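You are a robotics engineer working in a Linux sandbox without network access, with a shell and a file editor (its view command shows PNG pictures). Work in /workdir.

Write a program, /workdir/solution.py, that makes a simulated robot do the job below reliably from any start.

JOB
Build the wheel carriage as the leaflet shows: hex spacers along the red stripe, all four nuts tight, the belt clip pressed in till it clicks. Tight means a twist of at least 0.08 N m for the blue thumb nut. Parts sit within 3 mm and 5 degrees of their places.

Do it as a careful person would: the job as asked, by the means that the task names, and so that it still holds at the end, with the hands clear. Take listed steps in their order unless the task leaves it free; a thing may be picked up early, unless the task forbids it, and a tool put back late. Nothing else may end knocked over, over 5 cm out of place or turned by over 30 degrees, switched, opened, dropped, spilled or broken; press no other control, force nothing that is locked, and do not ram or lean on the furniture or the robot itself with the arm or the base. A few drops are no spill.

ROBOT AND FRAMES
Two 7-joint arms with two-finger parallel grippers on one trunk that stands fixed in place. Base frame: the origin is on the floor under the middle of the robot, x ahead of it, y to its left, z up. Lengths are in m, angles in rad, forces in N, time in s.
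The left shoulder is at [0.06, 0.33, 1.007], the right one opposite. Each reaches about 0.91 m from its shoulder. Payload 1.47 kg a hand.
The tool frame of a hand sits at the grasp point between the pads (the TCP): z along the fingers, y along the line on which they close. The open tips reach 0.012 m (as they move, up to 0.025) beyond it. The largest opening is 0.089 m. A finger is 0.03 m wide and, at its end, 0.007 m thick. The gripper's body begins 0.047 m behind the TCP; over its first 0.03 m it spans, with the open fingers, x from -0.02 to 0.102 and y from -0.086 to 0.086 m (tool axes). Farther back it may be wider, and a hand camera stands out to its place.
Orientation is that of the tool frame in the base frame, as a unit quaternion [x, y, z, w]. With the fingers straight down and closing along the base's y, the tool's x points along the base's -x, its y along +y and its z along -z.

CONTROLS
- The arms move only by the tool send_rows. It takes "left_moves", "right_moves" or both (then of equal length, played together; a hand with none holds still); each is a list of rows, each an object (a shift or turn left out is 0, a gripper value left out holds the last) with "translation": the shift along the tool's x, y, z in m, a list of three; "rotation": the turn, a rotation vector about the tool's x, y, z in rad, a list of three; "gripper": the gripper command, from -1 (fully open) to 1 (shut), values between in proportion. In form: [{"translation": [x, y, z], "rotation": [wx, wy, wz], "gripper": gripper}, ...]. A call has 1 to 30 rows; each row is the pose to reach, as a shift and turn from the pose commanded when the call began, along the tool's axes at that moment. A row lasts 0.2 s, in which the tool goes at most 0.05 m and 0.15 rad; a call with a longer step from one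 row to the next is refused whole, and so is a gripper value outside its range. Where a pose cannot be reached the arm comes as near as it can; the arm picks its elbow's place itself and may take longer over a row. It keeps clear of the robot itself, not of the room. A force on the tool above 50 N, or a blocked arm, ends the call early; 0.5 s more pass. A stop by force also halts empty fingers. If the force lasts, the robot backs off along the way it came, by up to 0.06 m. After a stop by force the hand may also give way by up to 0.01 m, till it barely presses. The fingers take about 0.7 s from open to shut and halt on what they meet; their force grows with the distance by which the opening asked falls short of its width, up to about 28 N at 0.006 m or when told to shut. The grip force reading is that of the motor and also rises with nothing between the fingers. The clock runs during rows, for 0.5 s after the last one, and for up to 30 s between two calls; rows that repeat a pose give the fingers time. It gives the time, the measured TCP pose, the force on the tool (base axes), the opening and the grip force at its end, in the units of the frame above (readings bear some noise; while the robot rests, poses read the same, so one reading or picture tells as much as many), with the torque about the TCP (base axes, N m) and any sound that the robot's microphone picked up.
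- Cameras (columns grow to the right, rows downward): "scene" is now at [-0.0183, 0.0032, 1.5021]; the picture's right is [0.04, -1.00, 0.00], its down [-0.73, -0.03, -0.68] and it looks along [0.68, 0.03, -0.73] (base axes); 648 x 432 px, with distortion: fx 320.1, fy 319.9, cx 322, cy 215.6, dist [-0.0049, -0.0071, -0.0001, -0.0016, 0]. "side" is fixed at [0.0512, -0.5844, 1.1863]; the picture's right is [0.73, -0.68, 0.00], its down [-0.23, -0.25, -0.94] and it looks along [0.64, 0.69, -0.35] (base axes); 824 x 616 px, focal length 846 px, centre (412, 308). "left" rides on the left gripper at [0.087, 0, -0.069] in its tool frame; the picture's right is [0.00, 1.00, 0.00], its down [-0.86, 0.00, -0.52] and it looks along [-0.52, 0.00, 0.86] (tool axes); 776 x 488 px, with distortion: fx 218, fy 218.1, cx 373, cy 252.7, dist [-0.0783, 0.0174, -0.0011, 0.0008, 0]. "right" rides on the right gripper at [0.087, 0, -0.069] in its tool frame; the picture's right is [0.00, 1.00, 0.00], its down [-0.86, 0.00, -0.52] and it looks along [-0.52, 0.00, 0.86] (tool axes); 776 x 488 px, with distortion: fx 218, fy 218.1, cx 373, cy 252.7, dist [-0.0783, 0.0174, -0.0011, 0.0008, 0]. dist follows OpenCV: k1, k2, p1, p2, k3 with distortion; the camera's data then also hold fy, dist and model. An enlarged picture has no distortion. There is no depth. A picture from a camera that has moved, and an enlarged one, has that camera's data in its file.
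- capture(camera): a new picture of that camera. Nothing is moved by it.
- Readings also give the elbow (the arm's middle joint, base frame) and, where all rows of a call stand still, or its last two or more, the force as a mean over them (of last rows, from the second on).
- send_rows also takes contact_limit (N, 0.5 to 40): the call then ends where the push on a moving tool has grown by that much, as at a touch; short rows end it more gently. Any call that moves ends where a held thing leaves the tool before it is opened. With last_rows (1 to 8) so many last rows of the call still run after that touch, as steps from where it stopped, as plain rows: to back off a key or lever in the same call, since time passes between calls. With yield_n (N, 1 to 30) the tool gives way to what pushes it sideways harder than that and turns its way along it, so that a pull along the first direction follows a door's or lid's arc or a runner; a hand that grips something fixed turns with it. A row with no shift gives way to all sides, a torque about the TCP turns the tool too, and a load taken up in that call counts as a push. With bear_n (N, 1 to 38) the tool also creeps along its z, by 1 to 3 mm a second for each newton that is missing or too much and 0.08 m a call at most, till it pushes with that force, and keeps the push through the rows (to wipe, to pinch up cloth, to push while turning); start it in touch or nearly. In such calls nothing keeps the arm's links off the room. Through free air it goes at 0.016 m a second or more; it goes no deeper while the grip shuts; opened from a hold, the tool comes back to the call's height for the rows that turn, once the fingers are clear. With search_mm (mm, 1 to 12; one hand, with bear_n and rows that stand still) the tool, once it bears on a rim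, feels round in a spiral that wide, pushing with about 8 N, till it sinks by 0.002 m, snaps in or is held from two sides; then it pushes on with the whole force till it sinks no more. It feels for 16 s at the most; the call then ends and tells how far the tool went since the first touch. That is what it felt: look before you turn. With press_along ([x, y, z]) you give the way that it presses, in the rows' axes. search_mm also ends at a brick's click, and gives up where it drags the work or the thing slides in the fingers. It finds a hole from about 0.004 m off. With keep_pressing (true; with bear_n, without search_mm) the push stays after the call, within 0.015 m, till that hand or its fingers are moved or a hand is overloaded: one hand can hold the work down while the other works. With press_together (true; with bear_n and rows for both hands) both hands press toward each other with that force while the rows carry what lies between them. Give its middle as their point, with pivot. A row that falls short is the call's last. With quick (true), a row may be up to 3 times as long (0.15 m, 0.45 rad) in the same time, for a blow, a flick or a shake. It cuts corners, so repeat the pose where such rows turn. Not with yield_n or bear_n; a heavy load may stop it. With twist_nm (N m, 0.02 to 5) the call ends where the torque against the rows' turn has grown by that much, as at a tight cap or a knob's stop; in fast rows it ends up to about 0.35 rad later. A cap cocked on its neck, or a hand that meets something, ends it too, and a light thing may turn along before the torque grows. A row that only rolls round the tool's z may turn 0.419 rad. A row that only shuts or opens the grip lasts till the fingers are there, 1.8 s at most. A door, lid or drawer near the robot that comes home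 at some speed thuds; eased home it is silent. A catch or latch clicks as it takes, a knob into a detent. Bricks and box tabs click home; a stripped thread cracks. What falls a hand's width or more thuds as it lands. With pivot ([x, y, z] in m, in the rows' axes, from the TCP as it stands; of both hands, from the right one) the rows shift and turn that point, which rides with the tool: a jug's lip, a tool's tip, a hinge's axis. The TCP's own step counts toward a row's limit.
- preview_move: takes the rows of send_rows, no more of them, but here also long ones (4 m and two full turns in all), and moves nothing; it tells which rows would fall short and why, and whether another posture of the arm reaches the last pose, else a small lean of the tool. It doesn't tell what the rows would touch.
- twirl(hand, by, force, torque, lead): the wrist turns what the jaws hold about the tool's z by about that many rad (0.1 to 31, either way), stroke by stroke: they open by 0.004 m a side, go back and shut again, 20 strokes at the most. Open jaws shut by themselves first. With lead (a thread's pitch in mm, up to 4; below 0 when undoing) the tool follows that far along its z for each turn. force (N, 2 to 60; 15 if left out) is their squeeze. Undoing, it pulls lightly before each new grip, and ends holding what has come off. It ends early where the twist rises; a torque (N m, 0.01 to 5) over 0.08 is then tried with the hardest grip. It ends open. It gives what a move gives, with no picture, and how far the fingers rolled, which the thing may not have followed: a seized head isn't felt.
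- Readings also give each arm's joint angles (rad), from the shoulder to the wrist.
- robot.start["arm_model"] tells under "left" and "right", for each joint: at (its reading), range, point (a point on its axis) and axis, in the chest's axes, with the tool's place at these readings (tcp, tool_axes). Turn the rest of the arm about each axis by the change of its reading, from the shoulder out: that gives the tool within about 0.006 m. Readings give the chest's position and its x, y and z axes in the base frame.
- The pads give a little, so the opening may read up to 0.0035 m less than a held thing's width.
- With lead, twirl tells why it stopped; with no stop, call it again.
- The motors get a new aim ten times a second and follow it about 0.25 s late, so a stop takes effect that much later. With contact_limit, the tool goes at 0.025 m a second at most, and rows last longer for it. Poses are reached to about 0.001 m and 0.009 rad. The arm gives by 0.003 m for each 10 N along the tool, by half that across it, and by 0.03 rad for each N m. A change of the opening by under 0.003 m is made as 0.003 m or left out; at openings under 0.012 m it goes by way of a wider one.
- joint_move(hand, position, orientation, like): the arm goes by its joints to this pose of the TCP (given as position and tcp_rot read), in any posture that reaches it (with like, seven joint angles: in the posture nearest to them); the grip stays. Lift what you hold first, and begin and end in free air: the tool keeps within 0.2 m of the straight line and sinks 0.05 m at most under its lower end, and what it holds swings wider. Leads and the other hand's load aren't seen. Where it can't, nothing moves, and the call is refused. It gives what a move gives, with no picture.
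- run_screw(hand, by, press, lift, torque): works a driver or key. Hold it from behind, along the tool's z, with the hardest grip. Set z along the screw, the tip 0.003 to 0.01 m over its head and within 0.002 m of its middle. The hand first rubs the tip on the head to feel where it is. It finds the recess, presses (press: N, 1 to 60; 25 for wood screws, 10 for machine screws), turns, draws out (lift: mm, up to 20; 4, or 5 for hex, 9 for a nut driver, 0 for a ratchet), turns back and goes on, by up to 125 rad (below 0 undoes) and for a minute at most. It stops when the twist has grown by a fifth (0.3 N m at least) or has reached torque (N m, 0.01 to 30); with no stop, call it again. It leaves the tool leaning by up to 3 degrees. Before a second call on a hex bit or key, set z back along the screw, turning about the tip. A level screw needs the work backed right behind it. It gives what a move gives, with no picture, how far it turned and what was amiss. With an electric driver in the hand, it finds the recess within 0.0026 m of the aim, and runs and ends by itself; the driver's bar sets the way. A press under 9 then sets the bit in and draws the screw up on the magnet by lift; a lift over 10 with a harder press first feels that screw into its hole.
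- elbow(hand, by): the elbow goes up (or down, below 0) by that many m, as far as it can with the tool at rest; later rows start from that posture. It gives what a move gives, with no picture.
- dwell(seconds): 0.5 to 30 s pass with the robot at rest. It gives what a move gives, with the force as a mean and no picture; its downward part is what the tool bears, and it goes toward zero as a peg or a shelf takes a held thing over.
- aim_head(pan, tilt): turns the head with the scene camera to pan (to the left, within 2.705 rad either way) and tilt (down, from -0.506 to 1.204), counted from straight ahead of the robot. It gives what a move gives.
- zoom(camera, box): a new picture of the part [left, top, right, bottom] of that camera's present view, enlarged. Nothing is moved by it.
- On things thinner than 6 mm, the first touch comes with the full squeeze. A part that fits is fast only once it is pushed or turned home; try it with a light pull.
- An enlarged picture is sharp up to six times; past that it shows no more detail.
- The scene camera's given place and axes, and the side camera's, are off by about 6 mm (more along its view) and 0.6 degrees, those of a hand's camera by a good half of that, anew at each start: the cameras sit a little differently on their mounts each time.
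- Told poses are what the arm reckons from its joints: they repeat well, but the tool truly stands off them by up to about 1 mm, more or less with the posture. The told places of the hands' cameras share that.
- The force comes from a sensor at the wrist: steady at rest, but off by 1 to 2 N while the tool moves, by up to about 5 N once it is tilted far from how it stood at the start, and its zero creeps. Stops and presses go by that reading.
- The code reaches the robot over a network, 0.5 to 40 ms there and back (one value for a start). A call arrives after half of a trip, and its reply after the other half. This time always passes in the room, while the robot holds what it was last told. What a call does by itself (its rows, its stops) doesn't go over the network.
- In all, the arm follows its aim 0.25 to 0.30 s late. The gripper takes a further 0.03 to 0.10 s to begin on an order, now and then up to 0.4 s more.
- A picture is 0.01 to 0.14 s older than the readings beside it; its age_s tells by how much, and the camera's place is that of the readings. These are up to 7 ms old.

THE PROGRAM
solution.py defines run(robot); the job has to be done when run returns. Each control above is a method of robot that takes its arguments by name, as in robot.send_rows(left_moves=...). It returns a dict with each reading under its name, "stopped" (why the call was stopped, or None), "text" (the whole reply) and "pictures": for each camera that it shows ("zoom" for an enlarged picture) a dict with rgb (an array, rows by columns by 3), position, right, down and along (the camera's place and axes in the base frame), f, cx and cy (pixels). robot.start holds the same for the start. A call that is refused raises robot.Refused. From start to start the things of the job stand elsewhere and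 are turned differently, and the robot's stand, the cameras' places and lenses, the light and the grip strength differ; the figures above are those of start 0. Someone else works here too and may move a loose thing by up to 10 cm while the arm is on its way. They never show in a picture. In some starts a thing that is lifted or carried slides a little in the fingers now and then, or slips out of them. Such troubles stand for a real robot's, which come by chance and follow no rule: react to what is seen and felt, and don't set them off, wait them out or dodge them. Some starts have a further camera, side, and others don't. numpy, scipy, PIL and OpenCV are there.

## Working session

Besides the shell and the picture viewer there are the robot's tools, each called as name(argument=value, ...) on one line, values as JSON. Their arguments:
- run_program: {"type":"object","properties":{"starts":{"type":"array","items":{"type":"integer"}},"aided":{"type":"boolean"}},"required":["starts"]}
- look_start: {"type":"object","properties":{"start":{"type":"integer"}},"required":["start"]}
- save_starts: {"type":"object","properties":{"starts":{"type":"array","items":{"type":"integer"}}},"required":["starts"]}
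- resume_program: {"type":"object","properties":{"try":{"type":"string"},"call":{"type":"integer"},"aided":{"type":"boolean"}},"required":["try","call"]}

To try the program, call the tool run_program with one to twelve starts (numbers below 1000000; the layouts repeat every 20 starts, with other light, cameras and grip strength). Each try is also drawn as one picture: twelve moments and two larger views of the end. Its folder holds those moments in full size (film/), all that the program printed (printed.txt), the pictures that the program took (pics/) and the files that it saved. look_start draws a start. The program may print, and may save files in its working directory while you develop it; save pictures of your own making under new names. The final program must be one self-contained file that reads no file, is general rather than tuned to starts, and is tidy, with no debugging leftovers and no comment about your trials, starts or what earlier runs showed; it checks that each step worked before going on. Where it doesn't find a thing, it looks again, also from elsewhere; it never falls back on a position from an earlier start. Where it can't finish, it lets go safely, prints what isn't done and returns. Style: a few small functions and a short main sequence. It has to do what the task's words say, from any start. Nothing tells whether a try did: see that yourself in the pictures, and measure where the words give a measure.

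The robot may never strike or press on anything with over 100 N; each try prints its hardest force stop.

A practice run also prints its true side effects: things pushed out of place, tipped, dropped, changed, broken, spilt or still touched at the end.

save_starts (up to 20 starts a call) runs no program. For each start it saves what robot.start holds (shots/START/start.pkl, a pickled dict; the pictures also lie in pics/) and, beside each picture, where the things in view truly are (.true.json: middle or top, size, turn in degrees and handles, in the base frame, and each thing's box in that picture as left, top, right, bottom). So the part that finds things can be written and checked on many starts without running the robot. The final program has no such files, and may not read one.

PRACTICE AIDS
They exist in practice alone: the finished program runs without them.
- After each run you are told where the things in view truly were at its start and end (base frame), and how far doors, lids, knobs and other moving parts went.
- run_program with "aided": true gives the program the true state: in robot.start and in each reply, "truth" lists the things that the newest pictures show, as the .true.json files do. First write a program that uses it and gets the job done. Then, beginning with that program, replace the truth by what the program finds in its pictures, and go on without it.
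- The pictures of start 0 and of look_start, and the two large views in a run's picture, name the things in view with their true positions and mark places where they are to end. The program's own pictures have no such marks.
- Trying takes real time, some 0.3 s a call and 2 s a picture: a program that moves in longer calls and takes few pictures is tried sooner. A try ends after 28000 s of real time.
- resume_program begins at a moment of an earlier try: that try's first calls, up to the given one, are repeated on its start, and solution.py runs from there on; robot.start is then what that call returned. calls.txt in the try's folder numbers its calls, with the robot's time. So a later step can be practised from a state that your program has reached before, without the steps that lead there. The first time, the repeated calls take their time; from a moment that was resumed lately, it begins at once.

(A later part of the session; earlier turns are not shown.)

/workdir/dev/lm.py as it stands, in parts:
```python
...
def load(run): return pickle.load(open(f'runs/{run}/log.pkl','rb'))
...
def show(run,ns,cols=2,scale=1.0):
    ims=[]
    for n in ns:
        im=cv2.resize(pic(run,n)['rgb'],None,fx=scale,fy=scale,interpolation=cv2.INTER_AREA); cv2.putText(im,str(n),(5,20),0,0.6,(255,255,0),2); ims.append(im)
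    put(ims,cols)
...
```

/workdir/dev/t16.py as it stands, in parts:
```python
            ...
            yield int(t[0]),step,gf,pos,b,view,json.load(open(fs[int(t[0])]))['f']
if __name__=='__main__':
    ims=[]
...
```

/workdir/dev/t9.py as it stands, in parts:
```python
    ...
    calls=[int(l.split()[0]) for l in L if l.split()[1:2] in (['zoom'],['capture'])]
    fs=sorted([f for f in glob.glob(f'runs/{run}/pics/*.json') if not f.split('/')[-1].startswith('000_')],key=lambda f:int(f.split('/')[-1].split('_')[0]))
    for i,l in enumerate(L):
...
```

run_program(starts=[29,30,31,32,33,34,35,36,37,38,39,40])

```text
start 29: the program ran to its end; ended at 789 s after 441 calls; force stops 0; side effects: none; picture: runs/032_start29/film.png
truly, at the start (base frame, m): carriage base plate middle [0.73, 0.008, 0.774], turned -93.0 degrees; round spacer middle [0.62, 0.109, 0.752], turned -93.0 degrees; round spacer middle [0.624, 0.201, 0.752], turned -93.0 degrees; black guide wheel middle [0.616, -0.076, 0.753], turned -93.0 degrees; round spacer middle [0.622, 0.155, 0.752], turned -93.0 degrees; round spacer middle [0.626, 0.247, 0.752], turned -93.0 degrees; black guide wheel middle [0.614, -0.131, 0.753], turned -93.0 degrees; brass hex spacer middle [0.675, 0.106, 0.752], turned -93.0 degrees; brass hex spacer middle [0.679, 0.198, 0.752], turned -93.0 degrees; black guide wheel middle [0.611, -0.186, 0.753], turned -93.0 degrees; brass hex spacer middle [0.677, 0.152, 0.752], turned -93.0 degrees; brass hex spacer middle [0.681, 0.244, 0.752], turned -93.0 degrees; black guide wheel middle [0.608, -0.241, 0.753], turned -93.0 degrees; carriage top plate middle [0.793, 0.181, 0.762], turned -93.0 degrees; blue thumb nut middle [0.681,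 -0.084, 0.754], turned -93.0 degrees; blue thumb nut middle [0.678, -0.136, 0.754], turned -93.0 degrees
truly, at the end (base frame, m): carriage base plate middle [0.705, 0.264, 0.776], turned -71.0 degrees; round spacer middle [0.62, 0.109, 0.752], turned -93.0 degrees; round spacer middle [0.624, 0.201, 0.752], turned -93.0 degrees; black guide wheel middle [0.616, -0.076, 0.753], turned -93.0 degrees; round spacer middle [0.622, 0.155, 0.752], turned -93.0 degrees; round spacer middle [0.626, 0.246, 0.752], turned -93.0 degrees; black guide wheel middle [0.614, -0.131, 0.753], turned -93.0 degrees; brass hex spacer middle [0.712, 0.3, 0.758], turned -72.0 degrees; brass hex spacer middle [0.728, 0.182, 0.752], turned -141.0 degrees; black guide wheel middle [0.611, -0.186, 0.753], turned -93.0 degrees; brass hex spacer middle [0.733, 0.24, 0.761], turned -69.0 degrees; brass hex spacer middle [0.681, 0.244, 0.753], turned -93.0 degrees; black guide wheel middle [0.609, -0.241, 0.753], turned -93.0 degrees; carriage top plate middle [0.793, 0.181, 0.762], turned -93.0 degrees; blue thumb nut middle [0.681, -0.084, 0.754], turned -93.0 degrees; blue thumb nut middle [0.679, -0.136, 0.754], turned -93.0 degrees
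Setback in fitting a hex spacer: the hex slid in the fingers.
Setback in fitting a hex spacer: the base has gone.
Setback in fitting a hex spacer: the base has gone.
Setback in fitting a hex spacer: the base has gone.
Setback in fitting a hex spacer: the base has gone.
Setback in fitting a hex spacer: the base has gone.
Setback in fitting a hex spacer: the base has gone.
Setback in fitting a hex spacer: the base has gone.
Setback in fitting a hex spacer: the base has gone.
Setback in fitting a hex spacer: the base has gone.
Not done: fitting a hex spacer, fitting a round spacer, fitting a round spacer, fitting a wheel, fitting a wheel, fitting a wheel, fitting a wheel, fitting a hex spacer, fitting a hex spacer, fitting a round spacer, fitting a round spacer, fitting the top plate, starting a nut, starting a nut, starting a nut, starting a nut, tightening the left nuts, tightening the right nuts, pressing the clip in, drawing the hands back.

start 30: the program ran to its end; ended at 1163 s after 582 calls; force stops 0; side effects: none; picture: runs/032_start30/film.png
truly, at the start (base frame, m): carriage base plate middle [0.731, 0.007, 0.774], turned -95.0 degrees; round spacer middle [0.624, 0.111, 0.752], turned -95.0 degrees; round spacer middle [0.631, 0.203, 0.752], turned -95.0 degrees; black guide wheel middle [0.614, -0.074, 0.753], turned -95.0 degrees; round spacer middle [0.628, 0.157, 0.752], turned -95.0 degrees; round spacer middle [0.635, 0.249, 0.752], turned -95.0 degrees; black guide wheel middle [0.61, -0.129, 0.753], turned -95.0 degrees; brass hex spacer middle [0.679, 0.107, 0.752], turned -95.0 degrees; brass hex spacer middle [0.686, 0.198, 0.752], turned -95.0 degrees; black guide wheel middle [0.606, -0.183, 0.753], turned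 -95.0 degrees; brass hex spacer middle [0.682, 0.153, 0.752], turned -95.0 degrees; brass hex spacer middle [0.69, 0.244, 0.752], turned -95.0 degrees; black guide wheel middle [0.601, -0.238, 0.753], turned -95.0 degrees; carriage top plate middle [0.8, 0.177, 0.762], turned -95.0 degrees; blue thumb nut middle [0.679, -0.084, 0.754], turned -95.0 degrees; blue thumb nut middle [0.675, -0.136, 0.754], turned -95.0 degrees
truly, at the end (base frame, m): carriage base plate middle [0.609, 0.003, 0.774], turned -95.0 degrees; round spacer middle [0.591, 0.036, 0.76], turned -83.0 degrees; round spacer middle [0.591, 0.036, 0.78], turned -91.0 degrees; black guide wheel middle [0.631, 0.033, 0.77], turned -28.0 degrees; round spacer middle [0.586, -0.028, 0.76], turned -89.0 degrees; round spacer middle [0.586, -0.028, 0.78], turned -101.0 degrees; black guide wheel middle [0.626, -0.031, 0.77], turned -112.0 degrees; brass hex spacer middle [0.631, 0.033, 0.76], turned -95.0 degrees; brass hex spacer middle [0.632, 0.033, 0.78], turned -95.0 degrees; black guide wheel middle [0.591, 0.036, 0.77], turned -108.0 degrees; brass hex spacer middle [0.626, -0.031, 0.76], turned -91.0 degrees; brass hex spacer middle [0.626, -0.031, 0.78], turned -90.0 degrees; black guide wheel middle [0.586, -0.028, 0.77], turned -15.0 degrees; carriage top plate middle [0.608, 0.002, 0.79], turned -95.0 degrees; blue thumb nut middle [0.631, 0.033, 0.796], turned -111.0 degrees; blue thumb nut middle [0.626, -0.031, 0.796], turned -109.0 degrees
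The wheel carriage is built.

start 31: the program ran to its end; ended at 1240 s after 605 calls; force stops 0; side effects: none; picture: runs/032_start31/film.png
truly, at the start (base frame, m): carriage base plate middle [0.744, -0.003, 0.774], turned -93.0 degrees; round spacer middle [0.633, 0.097, 0.752], turned -93.0 degrees; round spacer middle [0.637, 0.189, 0.752], turned -93.0 degrees; black guide wheel middle [0.629, -0.088, 0.753], turned -93.0 degrees; round spacer middle [0.635, 0.143, 0.752], turned -93.0 degrees; round spacer middle [0.64, 0.235, 0.752], turned -93.0 degrees; black guide wheel middle [0.627, -0.143, 0.753], turned -93.0 degrees; brass hex spacer middle [0.688, 0.095, 0.752], turned -93.0 degrees; brass hex spacer middle [0.692, 0.187, 0.752], turned -93.0 degrees; black guide wheel middle [0.624, -0.198, 0.753], turned -93.0 degrees; brass hex spacer middle [0.69, 0.141, 0.752], turned -93.0 degrees; brass hex spacer middle [0.694, 0.232, 0.752], turned -93.0 degrees; black guide wheel middle [0.622, -0.253, 0.753], turned -93.0 degrees; carriage top plate middle [0.807, 0.169, 0.762], turned -93.0 degrees; blue thumb nut middle [0.694, -0.096, 0.754], turned -93.0 degrees; blue thumb nut middle [0.692, -0.148, 0.754], turned -93.0 degrees
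truly, at the end (base frame, m): carriage base plate middle [0.632, -0.002, 0.774], turned -93.0 degrees; round spacer middle [0.614, 0.031, 0.76], turned -77.0 degrees; round spacer middle [0.614, 0.031, 0.78], turned -87.0 degrees; black guide wheel middle [0.654, 0.029, 0.77], turned -99.0 degrees; round spacer middle [0.611, -0.033, 0.76], turned -83.0 degrees; round spacer middle [0.611, -0.033, 0.78], turned -92.0 degrees; black guide wheel middle [0.651, -0.035, 0.77], turned -108.0 degrees; brass hex spacer middle [0.654, 0.029, 0.76], turned -92.0 degrees; brass hex spacer middle [0.654, 0.029, 0.78], turned -92.0 degrees; black guide wheel middle [0.614, 0.031, 0.77], turned -103.0 degrees; brass hex spacer middle [0.651, -0.035, 0.76], turned -93.0 degrees; brass hex spacer middle [0.651, -0.035, 0.78], turned -92.0 degrees; black guide wheel middle [0.611, -0.033, 0.77], turned -6.0 degrees; carriage top plate middle [0.632, -0.003, 0.79], turned -93.0 degrees; blue thumb nut middle [0.654, 0.029, 0.796], turned -113.0 degrees; blue thumb nut middle [0.651, -0.035, 0.796], turned -112.0 degrees
Setback in tightening the right nuts: a nut is not tight.
The wheel carriage is built.

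start 32: the program ran to its end; ended at 1164 s after 574 calls; force stops 0; side effects: none; picture: runs/032_start32/film.png
truly, at the start (base frame, m): carriage base plate middle [0.742, 0.011, 0.774], turned -89.0 degrees; round spacer middle [0.625, 0.104, 0.752], turned -89.0 degrees; round spacer middle [0.623, 0.196, 0.752], turned -89.0 degrees; black guide wheel middle [0.634, -0.081, 0.753], turned -89.0 degrees; round spacer middle [0.624, 0.15, 0.752], turned -89.0 degrees; round spacer middle [0.623, 0.242, 0.752], turned -89.0 degrees; black guide wheel middle [0.635, -0.136, 0.753], turned -89.0 degrees; brass hex spacer middle [0.68, 0.105, 0.752], turned -89.0 degrees; brass hex spacer middle [0.678, 0.197, 0.752], turned -89.0 degrees; black guide wheel middle [0.636, -0.191, 0.753], turned -89.0 degrees; brass hex spacer middle [0.679, 0.151, 0.752], turned -89.0 degrees; brass hex spacer middle [0.677, 0.243, 0.752], turned -89.0 degrees; black guide wheel middle [0.637, -0.246, 0.753], turned -89.0 degrees; carriage top plate middle [0.794, 0.187, 0.762], turned -89.0 degrees; blue thumb nut middle [0.699, -0.084, 0.754], turned -89.0 degrees; blue thumb nut middle [0.7, -0.136, 0.754], turned -89.0 degrees
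truly, at the end (base frame, m): carriage base plate middle [0.626, 0.011, 0.774], turned -91.0 degrees; round spacer middle [0.607, 0.043, 0.76], turned -71.0 degrees; round spacer middle [0.607, 0.043, 0.78], turned -81.0 degrees; black guide wheel middle [0.647, 0.042, 0.77], turned -111.0 degrees; round spacer middle [0.606, -0.021, 0.76], turned -76.0 degrees; round spacer middle [0.606, -0.021, 0.78], turned -87.0 degrees; black guide wheel middle [0.646, -0.022, 0.77], turned -102.0 degrees; brass hex spacer middle [0.647, 0.042, 0.76], turned -93.0 degrees; brass hex spacer middle [0.647, 0.042, 0.78], turned -96.0 degrees; black guide wheel middle [0.607, 0.043, 0.77], turned -96.0 degrees; brass hex spacer middle [0.646, -0.021, 0.76], turned -90.0 degrees; brass hex spacer middle [0.646, -0.021, 0.78], turned -90.0 degrees; black guide wheel middle [0.606, -0.021, 0.77], turned -3.0 degrees; carriage top plate middle [0.627, 0.011, 0.79], turned -91.0 degrees; blue thumb nut middle [0.647, 0.042, 0.796], turned -110.0 degrees; blue thumb nut middle [0.646, -0.022, 0.796], turned -101.0 degrees
The wheel carriage is built.

start 33: the program ran to its end; ended at 1163 s after 575 calls; force stops 0; side effects: none; picture: runs/032_start33/film.png
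truly, at the start (base frame, m): carriage base plate middle [0.74, -0.01, 0.774], turned -89.0 degrees; round spacer middle [0.624, 0.083, 0.752], turned -89.0 degrees; round spacer middle [0.622, 0.175, 0.752], turned -89.0 degrees; black guide wheel middle [0.632, -0.102, 0.753], turned -89.0 degrees; round spacer middle [0.623, 0.129, 0.752], turned -89.0 degrees; round spacer middle [0.621, 0.221, 0.752], turned -89.0 degrees; black guide wheel middle [0.633, -0.157, 0.753], turned -89.0 degrees; brass hex spacer middle [0.679, 0.084, 0.752], turned -89.0 degrees; brass hex spacer middle [0.677, 0.176, 0.752], turned -89.0 degrees; black guide wheel middle [0.634, -0.212, 0.753], turned -89.0 degrees; brass hex spacer middle [0.678, 0.13, 0.752], turned -89.0 degrees; brass hex spacer middle [0.676, 0.222, 0.752], turned -89.0 degrees; black guide wheel middle [0.635, -0.267, 0.753], turned -89.0 degrees; carriage top plate middle [0.792, 0.166, 0.762], turned -89.0 degrees; blue thumb nut middle [0.697, -0.106, 0.754], turned -89.0 degrees; blue thumb nut middle [0.698, -0.158, 0.754], turned -89.0 degrees
truly, at the end (base frame, m): carriage base plate middle [0.62, -0.007, 0.774], turned -92.0 degrees; round spacer middle [0.601, 0.025, 0.76], turned -66.0 degrees; round spacer middle [0.601, 0.025, 0.78], turned -80.0 degrees; black guide wheel middle [0.641, 0.024, 0.77], turned -107.0 degrees; round spacer middle [0.599, -0.039, 0.76], turned -76.0 degrees; round spacer middle [0.599, -0.038, 0.78], turned -60.0 degrees; black guide wheel middle [0.639, -0.04, 0.77], turned -102.0 degrees; brass hex spacer middle [0.641, 0.024, 0.76], turned -90.0 degrees; brass hex spacer middle [0.641, 0.024, 0.78], turned -91.0 degrees; black guide wheel middle [0.601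, 0.025, 0.77], turned -96.0 degrees; brass hex spacer middle [0.639, -0.04, 0.76], turned -92.0 degrees; brass hex spacer middle [0.639, -0.04, 0.78], turned -93.0 degrees; black guide wheel middle [0.599, -0.038, 0.77], turned -15.0 degrees; carriage top plate middle [0.621, -0.007, 0.79], turned -92.0 degrees; blue thumb nut middle [0.641, 0.024, 0.796], turned -108.0 degrees; blue thumb nut middle [0.639, -0.04, 0.796], turned -103.0 degrees
The wheel carriage is built.

start 34: the program ran to its end; ended at 669 s after 379 calls; force stops 0; side effects: none; picture: runs/032_start34/film.png
truly, at the start (base frame, m): carriage base plate middle [0.751, 0.004, 0.774], turned -90.0 degrees; round spacer middle [0.636, 0.099, 0.752], turned -90.0 degrees; round spacer middle [0.636, 0.191, 0.752], turned -90.0 degrees; black guide wheel middle [0.641, -0.086, 0.753], turned -90.0 degrees; round spacer middle [0.636, 0.145, 0.752], turned -90.0 degrees; round spacer middle [0.636, 0.237, 0.752], turned -90.0 degrees; black guide wheel middle [0.641, -0.141, 0.753], turned -90.0 degrees; brass hex spacer middle [0.691, 0.099, 0.752], turned -90.0 degrees; brass hex spacer middle [0.691, 0.191, 0.752], turned -90.0 degrees; black guide wheel middle [0.641, -0.196, 0.753], turned -90.0 degrees; brass hex spacer middle [0.691, 0.145, 0.752], turned -90.0 degrees; brass hex spacer middle [0.691, 0.237, 0.752], turned -90.0 degrees; black guide wheel middle [0.641, -0.251, 0.753], turned -90.0 degrees; carriage top plate middle [0.806, 0.179, 0.762], turned -90.0 degrees; blue thumb nut middle [0.706, -0.091, 0.754], turned -90.0 degrees; blue thumb nut middle [0.706, -0.143, 0.754], turned -90.0 degrees
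truly, at the end (base frame, m): carriage base plate middle [0.669, 0.01, 0.774], turned -89.0 degrees; round spacer middle [0.649, 0.042, 0.76], turned -72.0 degrees; round spacer middle [0.636, 0.191, 0.752], turned -90.0 degrees; black guide wheel middle [0.766, -0.219, 0.753], turned -117.0 degrees; round spacer middle [0.649, -0.022, 0.76], turned -76.0 degrees; round spacer middle [0.636, 0.237, 0.752], turned -90.0 degrees; black guide wheel middle [0.751, -0.172, 0.753], turned 118.0 degrees; brass hex spacer middle [0.689, 0.042, 0.76], turned -89.0 degrees; brass hex spacer middle [0.691, 0.191, 0.752], turned -90.0 degrees; black guide wheel middle [0.641, -0.196, 0.753], turned -90.0 degrees; brass hex spacer middle [0.689, -0.021, 0.76], turned -90.0 degrees; brass hex spacer middle [0.691, 0.237, 0.752], turned -90.0 degrees; black guide wheel middle [0.641, -0.251, 0.753], turned -90.0 degrees; carriage top plate middle [0.806, 0.179, 0.762], turned -90.0 degrees; blue thumb nut middle [0.706, -0.091, 0.754], turned -90.0 degrees; blue thumb nut middle [0.706, -0.143, 0.754], turned -90.0 degrees
Setback in fitting a wheel: the arm did not get to its place.
Setback in fitting a wheel: the arm did not get to its place.
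Setback in fitting a wheel: the arm did not get to its place.
Setback in fitting a wheel: the arm did not get to its place.
Setback in fitting a wheel: the arm did not get to its place.
Setback in fitting a wheel: the arm did not get to its place.
Setback in fitting a wheel: the arm did not get to its place.
Setback in fitting a wheel: the arm did not get to its place.
Setback in fitting a wheel: the arm did not get to its place.
Setback in fitting a wheel: the arm did not get to its place.
Not done: fitting a wheel, fitting a wheel, fitting a wheel, fitting a wheel, fitting a hex spacer, fitting a hex spacer, fitting a round spacer, fitting a round spacer, fitting the top plate, starting a nut, starting a nut, starting a nut, starting a nut, tightening the left nuts, tightening the right nuts, pressing the clip in, drawing the hands back.

start 35: the program ran to its end; ended at 1183 s after 591 calls; force stops 0; side effects: none; picture: runs/032_start35/film.png
truly, at the start (base frame, m): carriage base plate middle [0.748, -0.003, 0.774], turned -89.0 degrees; round spacer middle [0.632, 0.09, 0.752], turned -89.0 degrees; round spacer middle [0.63, 0.182, 0.752], turned -89.0 degrees; black guide wheel middle [0.639, -0.094, 0.753], turned -89.0 degrees; round spacer middle [0.631, 0.136, 0.752], turned -89.0 degrees; round spacer middle [0.63, 0.228, 0.752], turned -89.0 degrees; black guide wheel middle [0.64, -0.149, 0.753], turned -89.0 degrees; brass hex spacer middle [0.687, 0.091, 0.752], turned -89.0 degrees; brass hex spacer middle [0.685, 0.183, 0.752], turned -89.0 degrees; black guide wheel middle [0.641, -0.204, 0.753], turned -89.0 degrees; brass hex spacer middle [0.686, 0.137, 0.752], turned -89.0 degrees; brass hex spacer middle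 [0.685, 0.229, 0.752], turned -89.0 degrees; black guide wheel middle [0.642, -0.259, 0.753], turned -89.0 degrees; carriage top plate middle [0.8, 0.173, 0.762], turned -89.0 degrees; blue thumb nut middle [0.704, -0.098, 0.754], turned -89.0 degrees; blue thumb nut middle [0.705, -0.15, 0.754], turned -89.0 degrees
truly, at the end (base frame, m): carriage base plate middle [0.634, -0.004, 0.774], turned -94.0 degrees; round spacer middle [0.616, 0.029, 0.76], turned -73.0 degrees; round spacer middle [0.616, 0.029, 0.78], turned -84.0 degrees; black guide wheel middle [0.656, 0.027, 0.77], turned -112.0 degrees; round spacer middle [0.612, -0.035, 0.76], turned -79.0 degrees; round spacer middle [0.612, -0.035, 0.78], turned -87.0 degrees; black guide wheel middle [0.652, -0.037, 0.77], turned -87.0 degrees; brass hex spacer middle [0.656, 0.027, 0.76], turned -93.0 degrees; brass hex spacer middle [0.657, 0.027, 0.78], turned -91.0 degrees; black guide wheel middle [0.616, 0.029, 0.77], turned -101.0 degrees; brass hex spacer middle [0.652, -0.037, 0.76], turned -94.0 degrees; brass hex spacer middle [0.652, -0.037, 0.78], turned -94.0 degrees; black guide wheel middle [0.612, -0.035, 0.77], turned -5.0 degrees; carriage top plate middle [0.633, -0.004, 0.79], turned -94.0 degrees; blue thumb nut middle [0.656, 0.026, 0.796], turned -115.0 degrees; blue thumb nut middle [0.651, -0.037, 0.796], turned -106.0 degrees
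Setback in fitting a wheel: the grip missed the wheel.
The wheel carriage is built.

start 36: the program ran to its end; ended at 1211 s after 605 calls; force stops 0; side effects: none; picture: runs/032_start36/film.png
truly, at the start (base frame, m): carriage base plate middle [0.748, -0.007, 0.774], turned -91.0 degrees; round spacer middle [0.635, 0.09, 0.752], turned -91.0 degrees; round spacer middle [0.637, 0.182, 0.752], turned -91.0 degrees; black guide wheel middle [0.635, -0.095, 0.753], turned -91.0 degrees; round spacer middle [0.636, 0.136, 0.752], turned -91.0 degrees; round spacer middle [0.639, 0.228, 0.752], turned -91.0 degrees; black guide wheel middle [0.634, -0.15, 0.753], turned -91.0 degrees; brass hex spacer middle [0.69, 0.089, 0.752], turned -91.0 degrees; brass hex spacer middle [0.692, 0.181, 0.752], turned -91.0 degrees; black guide wheel middle [0.633, -0.205, 0.753], turned -91.0 degrees; brass hex spacer middle [0.691, 0.135, 0.752], turned -91.0 degrees; brass hex spacer middle [0.694, 0.227, 0.752], turned -91.0 degrees; black guide wheel middle [0.631, -0.26, 0.753], turned -91.0 degrees; carriage top plate middle [0.807, 0.166, 0.762], turned -91.0 degrees; blue thumb nut middle [0.7, -0.101, 0.754], turned -91.0 degrees; blue thumb nut middle [0.699, -0.153, 0.754], turned -91.0 degrees
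truly, at the end (base frame, m): carriage base plate middle [0.645, 0.0, 0.774], turned -93.0 degrees; round spacer middle [0.626, 0.033, 0.76], turned -76.0 degrees; round spacer middle [0.626, 0.033, 0.78], turned -85.0 degrees; black guide wheel middle [0.666, 0.031, 0.77], turned -113.0 degrees; round spacer middle [0.623, -0.031, 0.76], turned -79.0 degrees; round spacer middle [0.623, -0.032, 0.78], turned -87.0 degrees; black guide wheel middle [0.663, -0.033, 0.77], turned -104.0 degrees; brass hex spacer middle [0.666, 0.03, 0.76], turned -92.0 degrees; brass hex spacer middle [0.666, 0.03, 0.78], turned -91.0 degrees; black guide wheel middle [0.626, 0.033, 0.77], turned -101.0 degrees; brass hex spacer middle [0.663, -0.033, 0.76], turned -90.0 degrees; brass hex spacer middle [0.663, -0.033, 0.78], turned -90.0 degrees; black guide wheel middle [0.623, -0.031, 0.77], turned -2.0 degrees; carriage top plate middle [0.645, -0.001, 0.79], turned -93.0 degrees; blue thumb nut middle [0.666, 0.031, 0.796], turned -112.0 degrees; blue thumb nut middle [0.663, -0.033, 0.796], turned -110.0 degrees
Setback in pressing the clip in: the clip slid in the fingers.
The wheel carriage is built.

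start 37: the program ran to its end; ended at 1428 s after 729 calls; force stops 0; side effects: none; picture: runs/032_start37/film.png
truly, at the start (base frame, m): carriage base plate middle [0.748, -0.008, 0.774], turned -89.0 degrees; round spacer middle [0.631, 0.086, 0.752], turned -89.0 degrees; round spacer middle [0.63, 0.178, 0.752], turned -89.0 degrees; black guide wheel middle [0.639, -0.099, 0.753], turned -89.0 degrees; round spacer middle [0.63, 0.132, 0.752], turned -89.0 degrees; round spacer middle [0.629, 0.224, 0.752], turned -89.0 degrees; black guide wheel middle [0.64, -0.154, 0.753], turned -89.0 degrees; brass hex spacer middle [0.686, 0.087, 0.752], turned -89.0 degrees; brass hex spacer middle [0.685, 0.179, 0.752], turned -89.0 degrees; black guide wheel middle [0.641, -0.209, 0.753], turned -89.0 degrees; brass hex spacer middle [0.685, 0.133, 0.752], turned -89.0 degrees; brass hex spacer middle [0.684, 0.225, 0.752], turned -89.0 degrees; black guide wheel middle [0.641, -0.264, 0.753], turned -89.0 degrees; carriage top plate middle [0.8, 0.168, 0.762], turned -89.0 degrees; blue thumb nut middle [0.704, -0.103, 0.754], turned -89.0 degrees; blue thumb nut middle [0.705, -0.155, 0.754], turned -89.0 degrees
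truly, at the end (base frame, m): carriage base plate middle [0.649, -0.015, 0.774], turned -93.0 degrees; round spacer middle [0.63, 0.018, 0.76], turned -72.0 degrees; round spacer middle [0.63, 0.018, 0.78], turned -67.0 degrees; black guide wheel middle [0.67, 0.016, 0.77], turned -94.0 degrees; round spacer middle [0.628, -0.046, 0.76], turned -79.0 degrees; round spacer middle [0.628, -0.046, 0.78], turned -90.0 degrees; black guide wheel middle [0.668, -0.048, 0.77], turned -104.0 degrees; brass hex spacer middle [0.67, 0.016, 0.76], turned -93.0 degrees; brass hex spacer middle [0.67, 0.016, 0.78], turned -162.0 degrees; black guide wheel middle [0.63, 0.018, 0.77], turned -138.0 degrees; brass hex spacer middle [0.668, -0.048, 0.76], turned -95.0 degrees; brass hex spacer middle [0.668, -0.047, 0.78], turned -96.0 degrees; black guide wheel middle [0.628, -0.046, 0.77], turned 0.0 degrees; carriage top plate middle [0.649, -0.015, 0.79], turned -92.0 degrees; blue thumb nut middle [0.67, 0.016, 0.796], turned -112.0 degrees; blue thumb nut middle [0.667, -0.048, 0.796], turned -102.0 degrees
Setback in fitting a wheel: a part slipped out of the fingers.
Setback in fitting a hex spacer: a part slipped out of the fingers.
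Setback in fitting a hex spacer: the hex slid in the fingers.
Setback in fitting a round spacer: a part slipped out of the fingers.
Setback in pressing the clip in: a part slipped out of the fingers.
The wheel carriage is built.

start 38: the program ran to its end; ended at 1216 s after 618 calls; force stops 0; side effects: none; picture: runs/032_start38/film.png
truly, at the start (base frame, m): carriage base plate middle [0.733, -0.005, 0.774], turned -93.0 degrees; round spacer middle [0.623, 0.096, 0.752], turned -93.0 degrees; round spacer middle [0.628, 0.188, 0.752], turned -93.0 degrees; black guide wheel middle [0.619, -0.089, 0.753], turned -93.0 degrees; round spacer middle [0.625, 0.142, 0.752], turned -93.0 degrees; round spacer middle [0.63, 0.234, 0.752], turned -93.0 degrees; black guide wheel middle [0.616, -0.144, 0.753], turned -93.0 degrees; brass hex spacer middle [0.678, 0.093, 0.752], turned -93.0 degrees; brass hex spacer middle [0.683, 0.185, 0.752], turned -93.0 degrees; black guide wheel middle [0.613, -0.199, 0.753], turned -93.0 degrees; brass hex spacer middle [0.68, 0.139, 0.752], turned -93.0 degrees; brass hex spacer middle [0.685, 0.231, 0.752], turned -93.0 degrees; black guide wheel middle [0.611, -0.254, 0.753], turned -93.0 degrees; carriage top plate middle [0.797, 0.167, 0.762], turned -93.0 degrees; blue thumb nut middle [0.684, -0.097, 0.754], turned -93.0 degrees; blue thumb nut middle [0.681, -0.149, 0.754], turned -93.0 degrees
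truly, at the end (base frame, m): carriage base plate middle [0.63, 0.004, 0.774], turned -94.0 degrees; round spacer middle [0.612, 0.038, 0.76], turned -75.0 degrees; round spacer middle [0.612, 0.038, 0.78], turned -86.0 degrees; black guide wheel middle [0.652, 0.035, 0.77], turned -115.0 degrees; round spacer middle [0.608, -0.026, 0.76], turned -82.0 degrees; round spacer middle [0.608, -0.026, 0.78], turned -89.0 degrees; black guide wheel middle [0.648, -0.029, 0.77], turned -110.0 degrees; brass hex spacer middle [0.652, 0.035, 0.76], turned -93.0 degrees; brass hex spacer middle [0.652, 0.035, 0.78], turned -93.0 degrees; black guide wheel middle [0.612, 0.038, 0.77], turned -104.0 degrees; brass hex spacer middle [0.648, -0.029, 0.76], turned -93.0 degrees; brass hex spacer middle [0.648, -0.029, 0.78], turned -93.0 degrees; black guide wheel middle [0.608, -0.026, 0.77], turned -8.0 degrees; carriage top plate middle [0.63, 0.005, 0.79], turned -94.0 degrees; blue thumb nut middle [0.652, 0.035, 0.796], turned -117.0 degrees; blue thumb nut middle [0.648, -0.029, 0.796], turned -114.0 degrees
Setback in fitting a hex spacer: the grip missed the hex.
Setback in pressing the clip in: the clip slid in the fingers.
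The wheel carriage is built.

start 39: the program ran to its end; ended at 1318 s after 670 calls; force stops 0; side effects: none; picture: runs/032_start39/film.png
truly, at the start (base frame, m): carriage base plate middle [0.739, 0.007, 0.774], turned -91.0 degrees; round spacer middle [0.626, 0.104, 0.752], turned -91.0 degrees; round spacer middle [0.628, 0.196, 0.752], turned -91.0 degrees; black guide wheel middle [0.627, -0.081, 0.753], turned -91.0 degrees; round spacer middle [0.627, 0.15, 0.752], turned -91.0 degrees; round spacer middle [0.628, 0.242, 0.752], turned -91.0 degrees; black guide wheel middle [0.626, -0.136, 0.753], turned -91.0 degrees; brass hex spacer middle [0.681, 0.103, 0.752], turned -91.0 degrees; brass hex spacer middle [0.682, 0.195, 0.752], turned -91.0 degrees; black guide wheel middle [0.625, -0.191, 0.753], turned -91.0 degrees; brass hex spacer middle [0.682, 0.149, 0.752], turned -91.0 degrees; brass hex spacer middle [0.683, 0.241, 0.752], turned -91.0 degrees; black guide wheel middle [0.624, -0.246, 0.753], turned -91.0 degrees; carriage top plate middle [0.797, 0.181, 0.762], turned -91.0 degrees; blue thumb nut middle [0.692, -0.087, 0.754], turned -91.0 degrees; blue thumb nut middle [0.691, -0.139, 0.754], turned -91.0 degrees
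truly, at the end (base frame, m): carriage base plate middle [0.624, 0.004, 0.774], turned -93.0 degrees; round spacer middle [0.606, 0.038, 0.76], turned -77.0 degrees; round spacer middle [0.606, 0.038, 0.78], turned -85.0 degrees; black guide wheel middle [0.646, 0.036, 0.77], turned -112.0 degrees; round spacer middle [0.603, -0.027, 0.76], turned -113.0 degrees; round spacer middle [0.603, -0.027, 0.78], turned -90.0 degrees; black guide wheel middle [0.643, -0.028, 0.77], turned -114.0 degrees; brass hex spacer middle [0.646, 0.036, 0.76], turned -93.0 degrees; brass hex spacer middle [0.643, -0.028, 0.78], turned -91.0 degrees; black guide wheel middle [0.606, 0.038, 0.77], turned -102.0 degrees; brass hex spacer middle [0.643, -0.028, 0.76], turned -91.0 degrees; brass hex spacer middle [0.646, 0.036, 0.78], turned -90.0 degrees; black guide wheel middle [0.603, -0.026, 0.77], turned -6.0 degrees; carriage top plate middle [0.624, 0.004, 0.79], turned -93.0 degrees; blue thumb nut middle [0.646, 0.035, 0.796], turned -112.0 degrees; blue thumb nut middle [0.643, -0.028, 0.796], turned -106.0 degrees
Setback in fitting a round spacer: the grip missed the round.
Setback in fitting a hex spacer: the hex slid in the fingers.
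Setback in pressing the clip in: a part slipped out of the fingers.
The wheel carriage is built.

start 40: the program ran to its end; ended at 1192 s after 624 calls; force stops 0; side effects: none; picture: runs/032_start40/film.png
truly, at the start (base frame, m): carriage base plate middle [0.735, -0.013, 0.774], turned -90.0 degrees; round spacer middle [0.62, 0.082, 0.752], turned -90.0 degrees; round spacer middle [0.619, 0.174, 0.752], turned -90.0 degrees; black guide wheel middle [0.625, -0.103, 0.753], turned -90.0 degrees; round spacer middle [0.62, 0.128, 0.752], turned -90.0 degrees; round spacer middle [0.619, 0.22, 0.752], turned -90.0 degrees; black guide wheel middle [0.625, -0.158, 0.753], turned -90.0 degrees; brass hex spacer middle [0.675, 0.082, 0.752], turned -90.0 degrees; brass hex spacer middle [0.674, 0.174, 0.752], turned -90.0 degrees; black guide wheel middle [0.625, -0.213, 0.753], turned -90.0 degrees; brass hex spacer middle [0.675, 0.128, 0.752], turned -90.0 degrees; brass hex spacer middle [0.674, 0.22, 0.752], turned -90.0 degrees; black guide wheel middle [0.625, -0.268, 0.753], turned -90.0 degrees; carriage top plate middle [0.789, 0.162, 0.762], turned -90.0 degrees; blue thumb nut middle [0.69, -0.108, 0.754], turned -90.0 degrees; blue thumb nut middle [0.69, -0.16, 0.754], turned -90.0 degrees
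truly, at the end (base frame, m): carriage base plate middle [0.618, -0.02, 0.774], turned -90.0 degrees; round spacer middle [0.598, 0.012, 0.76], turned -69.0 degrees; round spacer middle [0.598, 0.012, 0.78], turned -80.0 degrees; black guide wheel middle [0.638, 0.012, 0.77], turned -92.0 degrees; round spacer middle [0.598, -0.052, 0.76], turned -73.0 degrees; round spacer middle [0.598, -0.052, 0.78], turned -82.0 degrees; black guide wheel middle [0.638, -0.052, 0.77], turned -101.0 degrees; brass hex spacer middle [0.638, 0.012, 0.76], turned -90.0 degrees; brass hex spacer middle [0.638, 0.012, 0.78], turned -92.0 degrees; black guide wheel middle [0.598, 0.012, 0.77], turned -103.0 degrees; brass hex spacer middle [0.638, -0.052, 0.76], turned -88.0 degrees; brass hex spacer middle [0.638, -0.052, 0.78], turned -90.0 degrees; black guide wheel middle [0.598, -0.052, 0.77], turned 0.0 degrees; carriage top plate middle [0.619, -0.021, 0.79], turned -90.0 degrees; blue thumb nut middle [0.638, 0.012, 0.796], turned -110.0 degrees; blue thumb nut middle [0.638, -0.052, 0.796], turned -115.0 degrees
Setback in fitting a hex spacer: a part slipped out of the fingers.
Setback in starting a nut: a part slipped out of the fingers.
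Setback in starting a nut: the nut is not in its place.
The wheel carriage is built.
```

```bash
cd /workdir; md5sum solution.py; cp solution.py /tmp/sol_032.py; ls runs/032_start29 runs/032_start29/pics | head -20; ls runs/032_start29/pics | wc -l; sed -n 55,150p runs/032_start29/calls.txt | awk '{printf "%s:%s:%s ", $1,$2,substr($4,1,4)}'
```

```text
f2fdeed5e650f566057ccaa261bac36f  solution.py
runs/032_start29:
calls.txt
film
film.png
pics
printed.txt
solution.py

runs/032_start29/pics:
000_left.json
000_left.png
000_right.json
000_right.png
000_scene.json
000_scene.png
000_side.json
000_side.png
010_zoom.json
010_zoom.png
011_zoom.json
366
55:100.7:zoom 56:101.3:zoom 57:103.8:send 58:103.8:zoom 59:103.9:zoom 60:105.3:send 61:110.5:send 62:111.5:send 63:111.5:zoom 64:114.4:send 65:117.2:send 66:117.2:zoom 67:117.3:zoom 68:119.4:send 69:122.1:send 70:123.7:send 71:125.3:send 72:145.5:send 73:146.9:send 74:149.6:send 75:149.6:zoom 76:152.5:send 77:152.5:zoom 78:153.2:zoom 79:155.6:send 80:155.7:zoom 81:155.8:zoom 82:157.2:send 83:162.4:send 84:163.4:send 85:163.4:zoom 86:166.3:send 87:171.2:send 88:171.2:zoom 89:171.4:zoom 90:173.5:send 91:177.2:send 92:178.6:send 93:180.0:send 94:197.2:send 95:213.9:send 96:230.7:send 97:233.1:send 98:234.4:send 99:234.4:zoom 100:238.7:send 101:242.8:send 102:246.5:send 103:247.8:send 104:250.2:send 105:251.1:send 106:251.9:send 107:255.2:send 108:255.3:zoom 109:258.6:send 110:258.6:zoom 111:258.6:zoom 112:261.5:send 113:263.6:send 114:263.6:zoom 115:263.6:zoom 116:265.0:send 117:265.7:send 118:265.7:zoom 119:268.7:send 120:268.7:zoom 121:273.0:send 122:275.2:send 123:275.2:zoom 124:275.8:zoom 125:275.9:zoom 126:276.0:zoom 127:278.5:send 128:278.5:zoom 129:278.6:zoom 130:282.4:send 131:287.6:send 132:288.6:send 133:288.6:zoom 134:291.5:send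 135:297.5:send 136:297.5:zoom 137:297.6:zoom 138:303.9:send 139:308.9:send 140:309.9:send 141:312.6:send 142:313.6:send 143:314.4:send 144:317.3:send 145:317.3:zoom 146:320.6:send 147:320.6:zoom 148:320.6:zoom 149:323.4:send 150:325.5:send 
```

View /workdir/runs/032_start29/film.png

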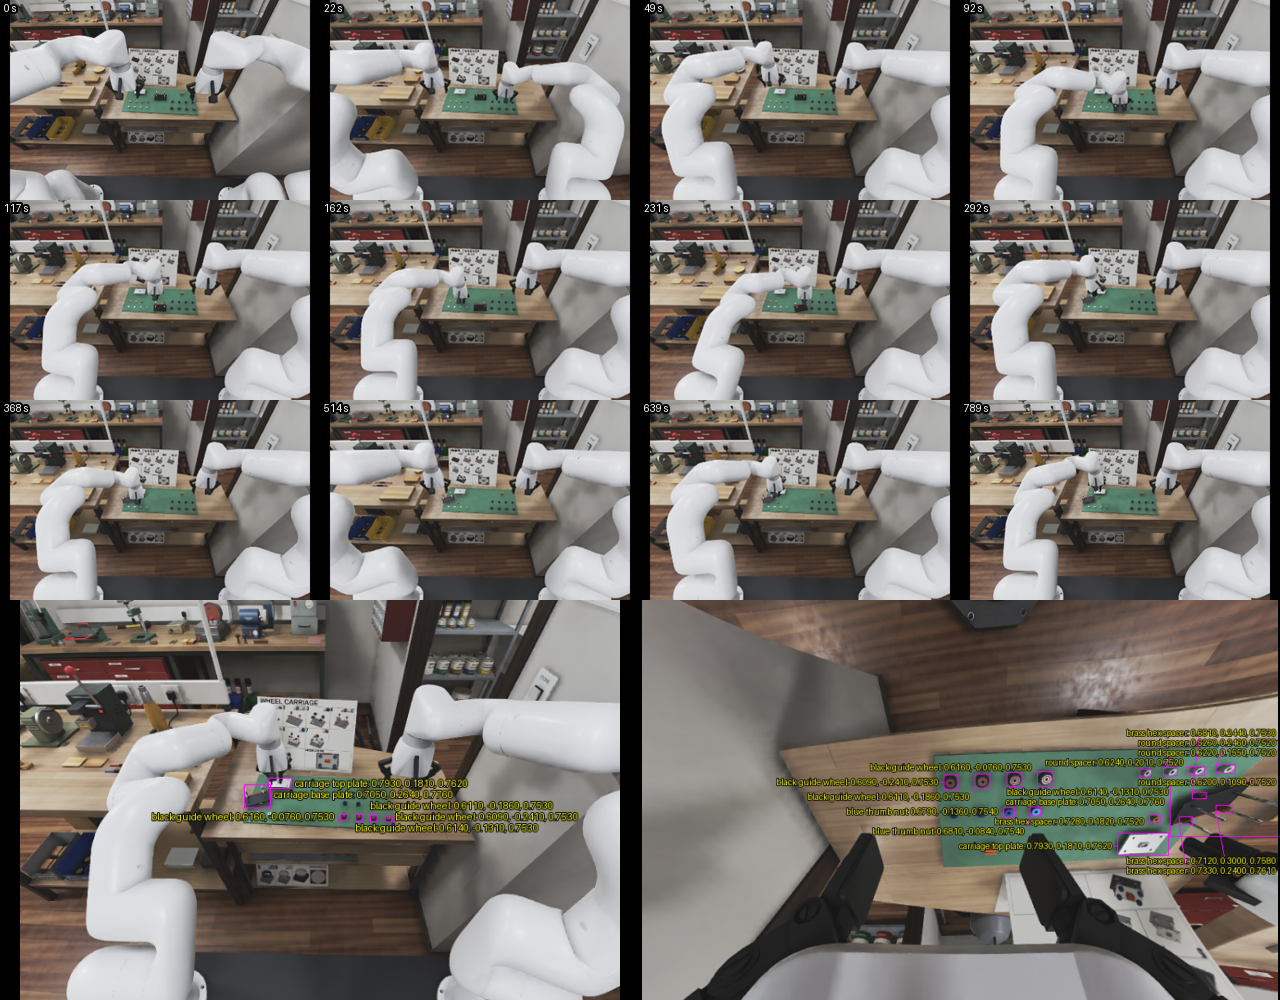

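View /workdir/runs/032_start34/film.png

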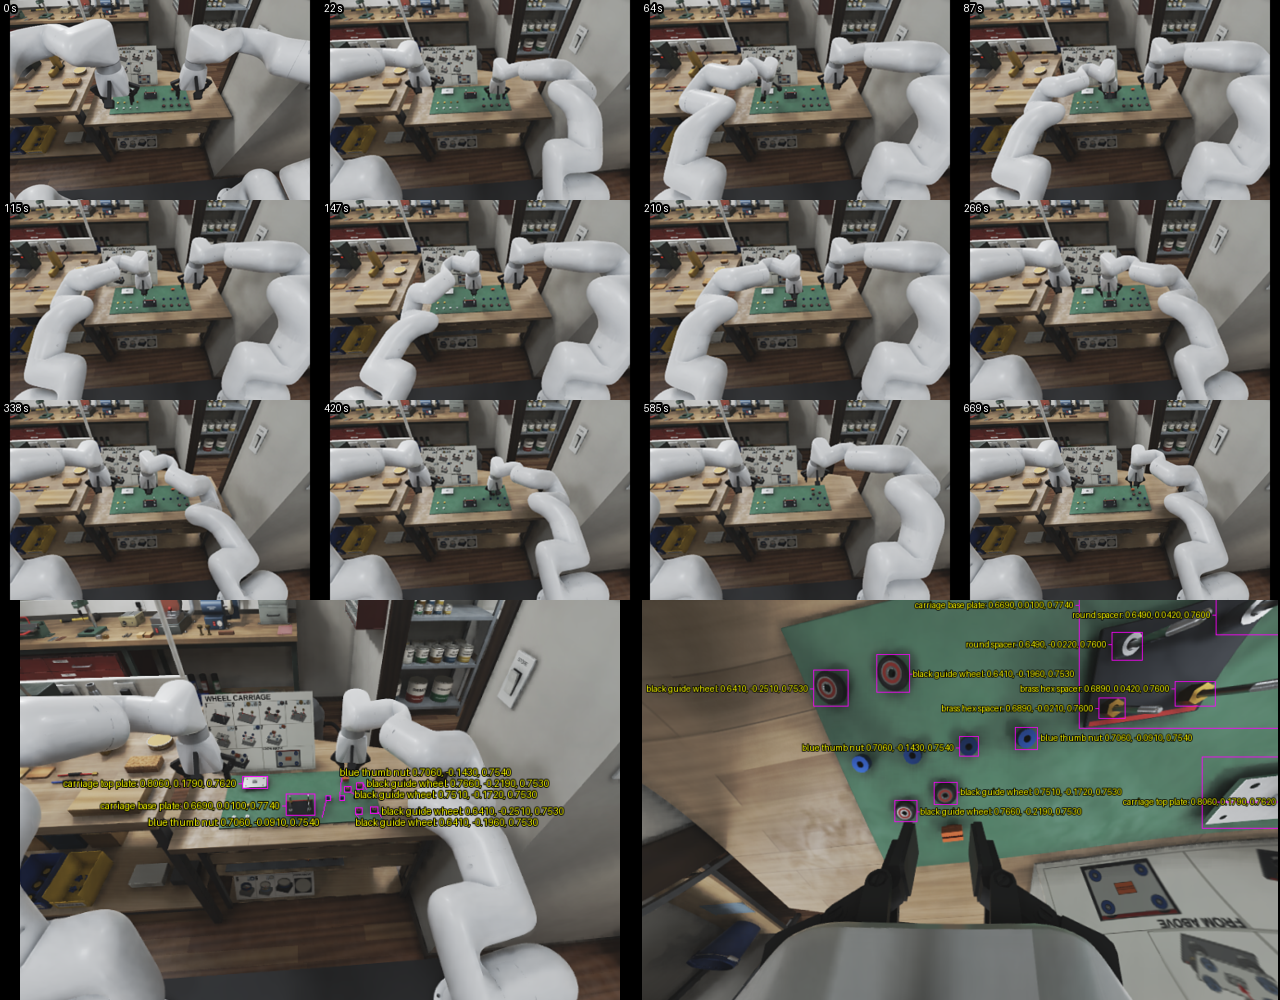

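```bash
cd /workdir; cat > dev/pp.py <<'P'
import sys,glob,json,cv2,numpy as np
sys.path.insert(0,'dev'); import lm
def pic(run,n):
    calls=[int(l.split()[0]) for l in open(f'runs/{run}/calls.txt') if l.split()[-1] in ('zoom','capture')]
    fs=sorted([f for f in glob.glob(f'runs/{run}/pics/*.json') if not f.split('/')[-1].startswith('000_')],key=lambda f:int(f.split('/')[-1].split('_')[0]))
    f=fs[calls.index(n)]
    p={k:(np.array(v) if isinstance(v,list) else v) for k,v in json.load(open(f)).items()}
    p['rgb']=np.ascontiguousarray(cv2.imread(f.replace('.json','.png'))[...,::-1]); return p
if __name__=='__main__':
    lm.pic=pic; lm.show(sys.argv[1],list(map(int,sys.argv[4:])),int(sys.argv[2]),float(sys.argv[3]))
P
head -60 runs/032_start29/calls.txt | awk '{printf "%s:%s ", $1,substr($4,1,4)}'; ls runs/032_start29/pics | grep png | sed -n 1,40p | tr '\n' ' '; python3 dev/pp.py 032_start29 3 0.6 66 67 75 88 89 99
```

```text
1:send 2:send 3:send 4:send 5:join 6:join 7:send 8:zoom 9:zoom 10:send 11:zoom 12:send 13:zoom 14:send 15:zoom 16:send 17:zoom 18:send 19:zoom 20:send 21:zoom 22:send 23:zoom 24:send 25:send 26:zoom 27:zoom 28:send 29:zoom 30:send 31:zoom 32:send 33:zoom 34:send 35:zoom 36:send 37:zoom 38:send 39:zoom 40:send 41:zoom 42:send 43:zoom 44:send 45:zoom 46:send 47:send 48:send 49:send 50:send 51:send 52:send 53:zoom 54:send 55:zoom 56:zoom 57:send 58:zoom 59:zoom 60:send 000_left.png 000_right.png 000_scene.png 000_side.png 010_zoom.png 011_zoom.png 014_zoom.png 017_zoom.png 019_zoom.png 022_zoom.png 024_zoom.png 027_zoom.png 029_zoom.png 033_zoom.png 034_zoom.png 037_zoom.png 039_zoom.png 042_zoom.png 044_zoom.png 047_zoom.png 050_zoom.png 052_zoom.png 055_zoom.png 057_zoom.png 068_zoom.png 070_zoom.png 071_zoom.png 074_zoom.png 075_zoom.png 080_zoom.png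 084_zoom.png 085_zoom.png 095_zoom.png 097_zoom.png 098_zoom.png 101_zoom.png 102_zoom.png 107_zoom.png 111_zoom.png 112_zoom.png 
```

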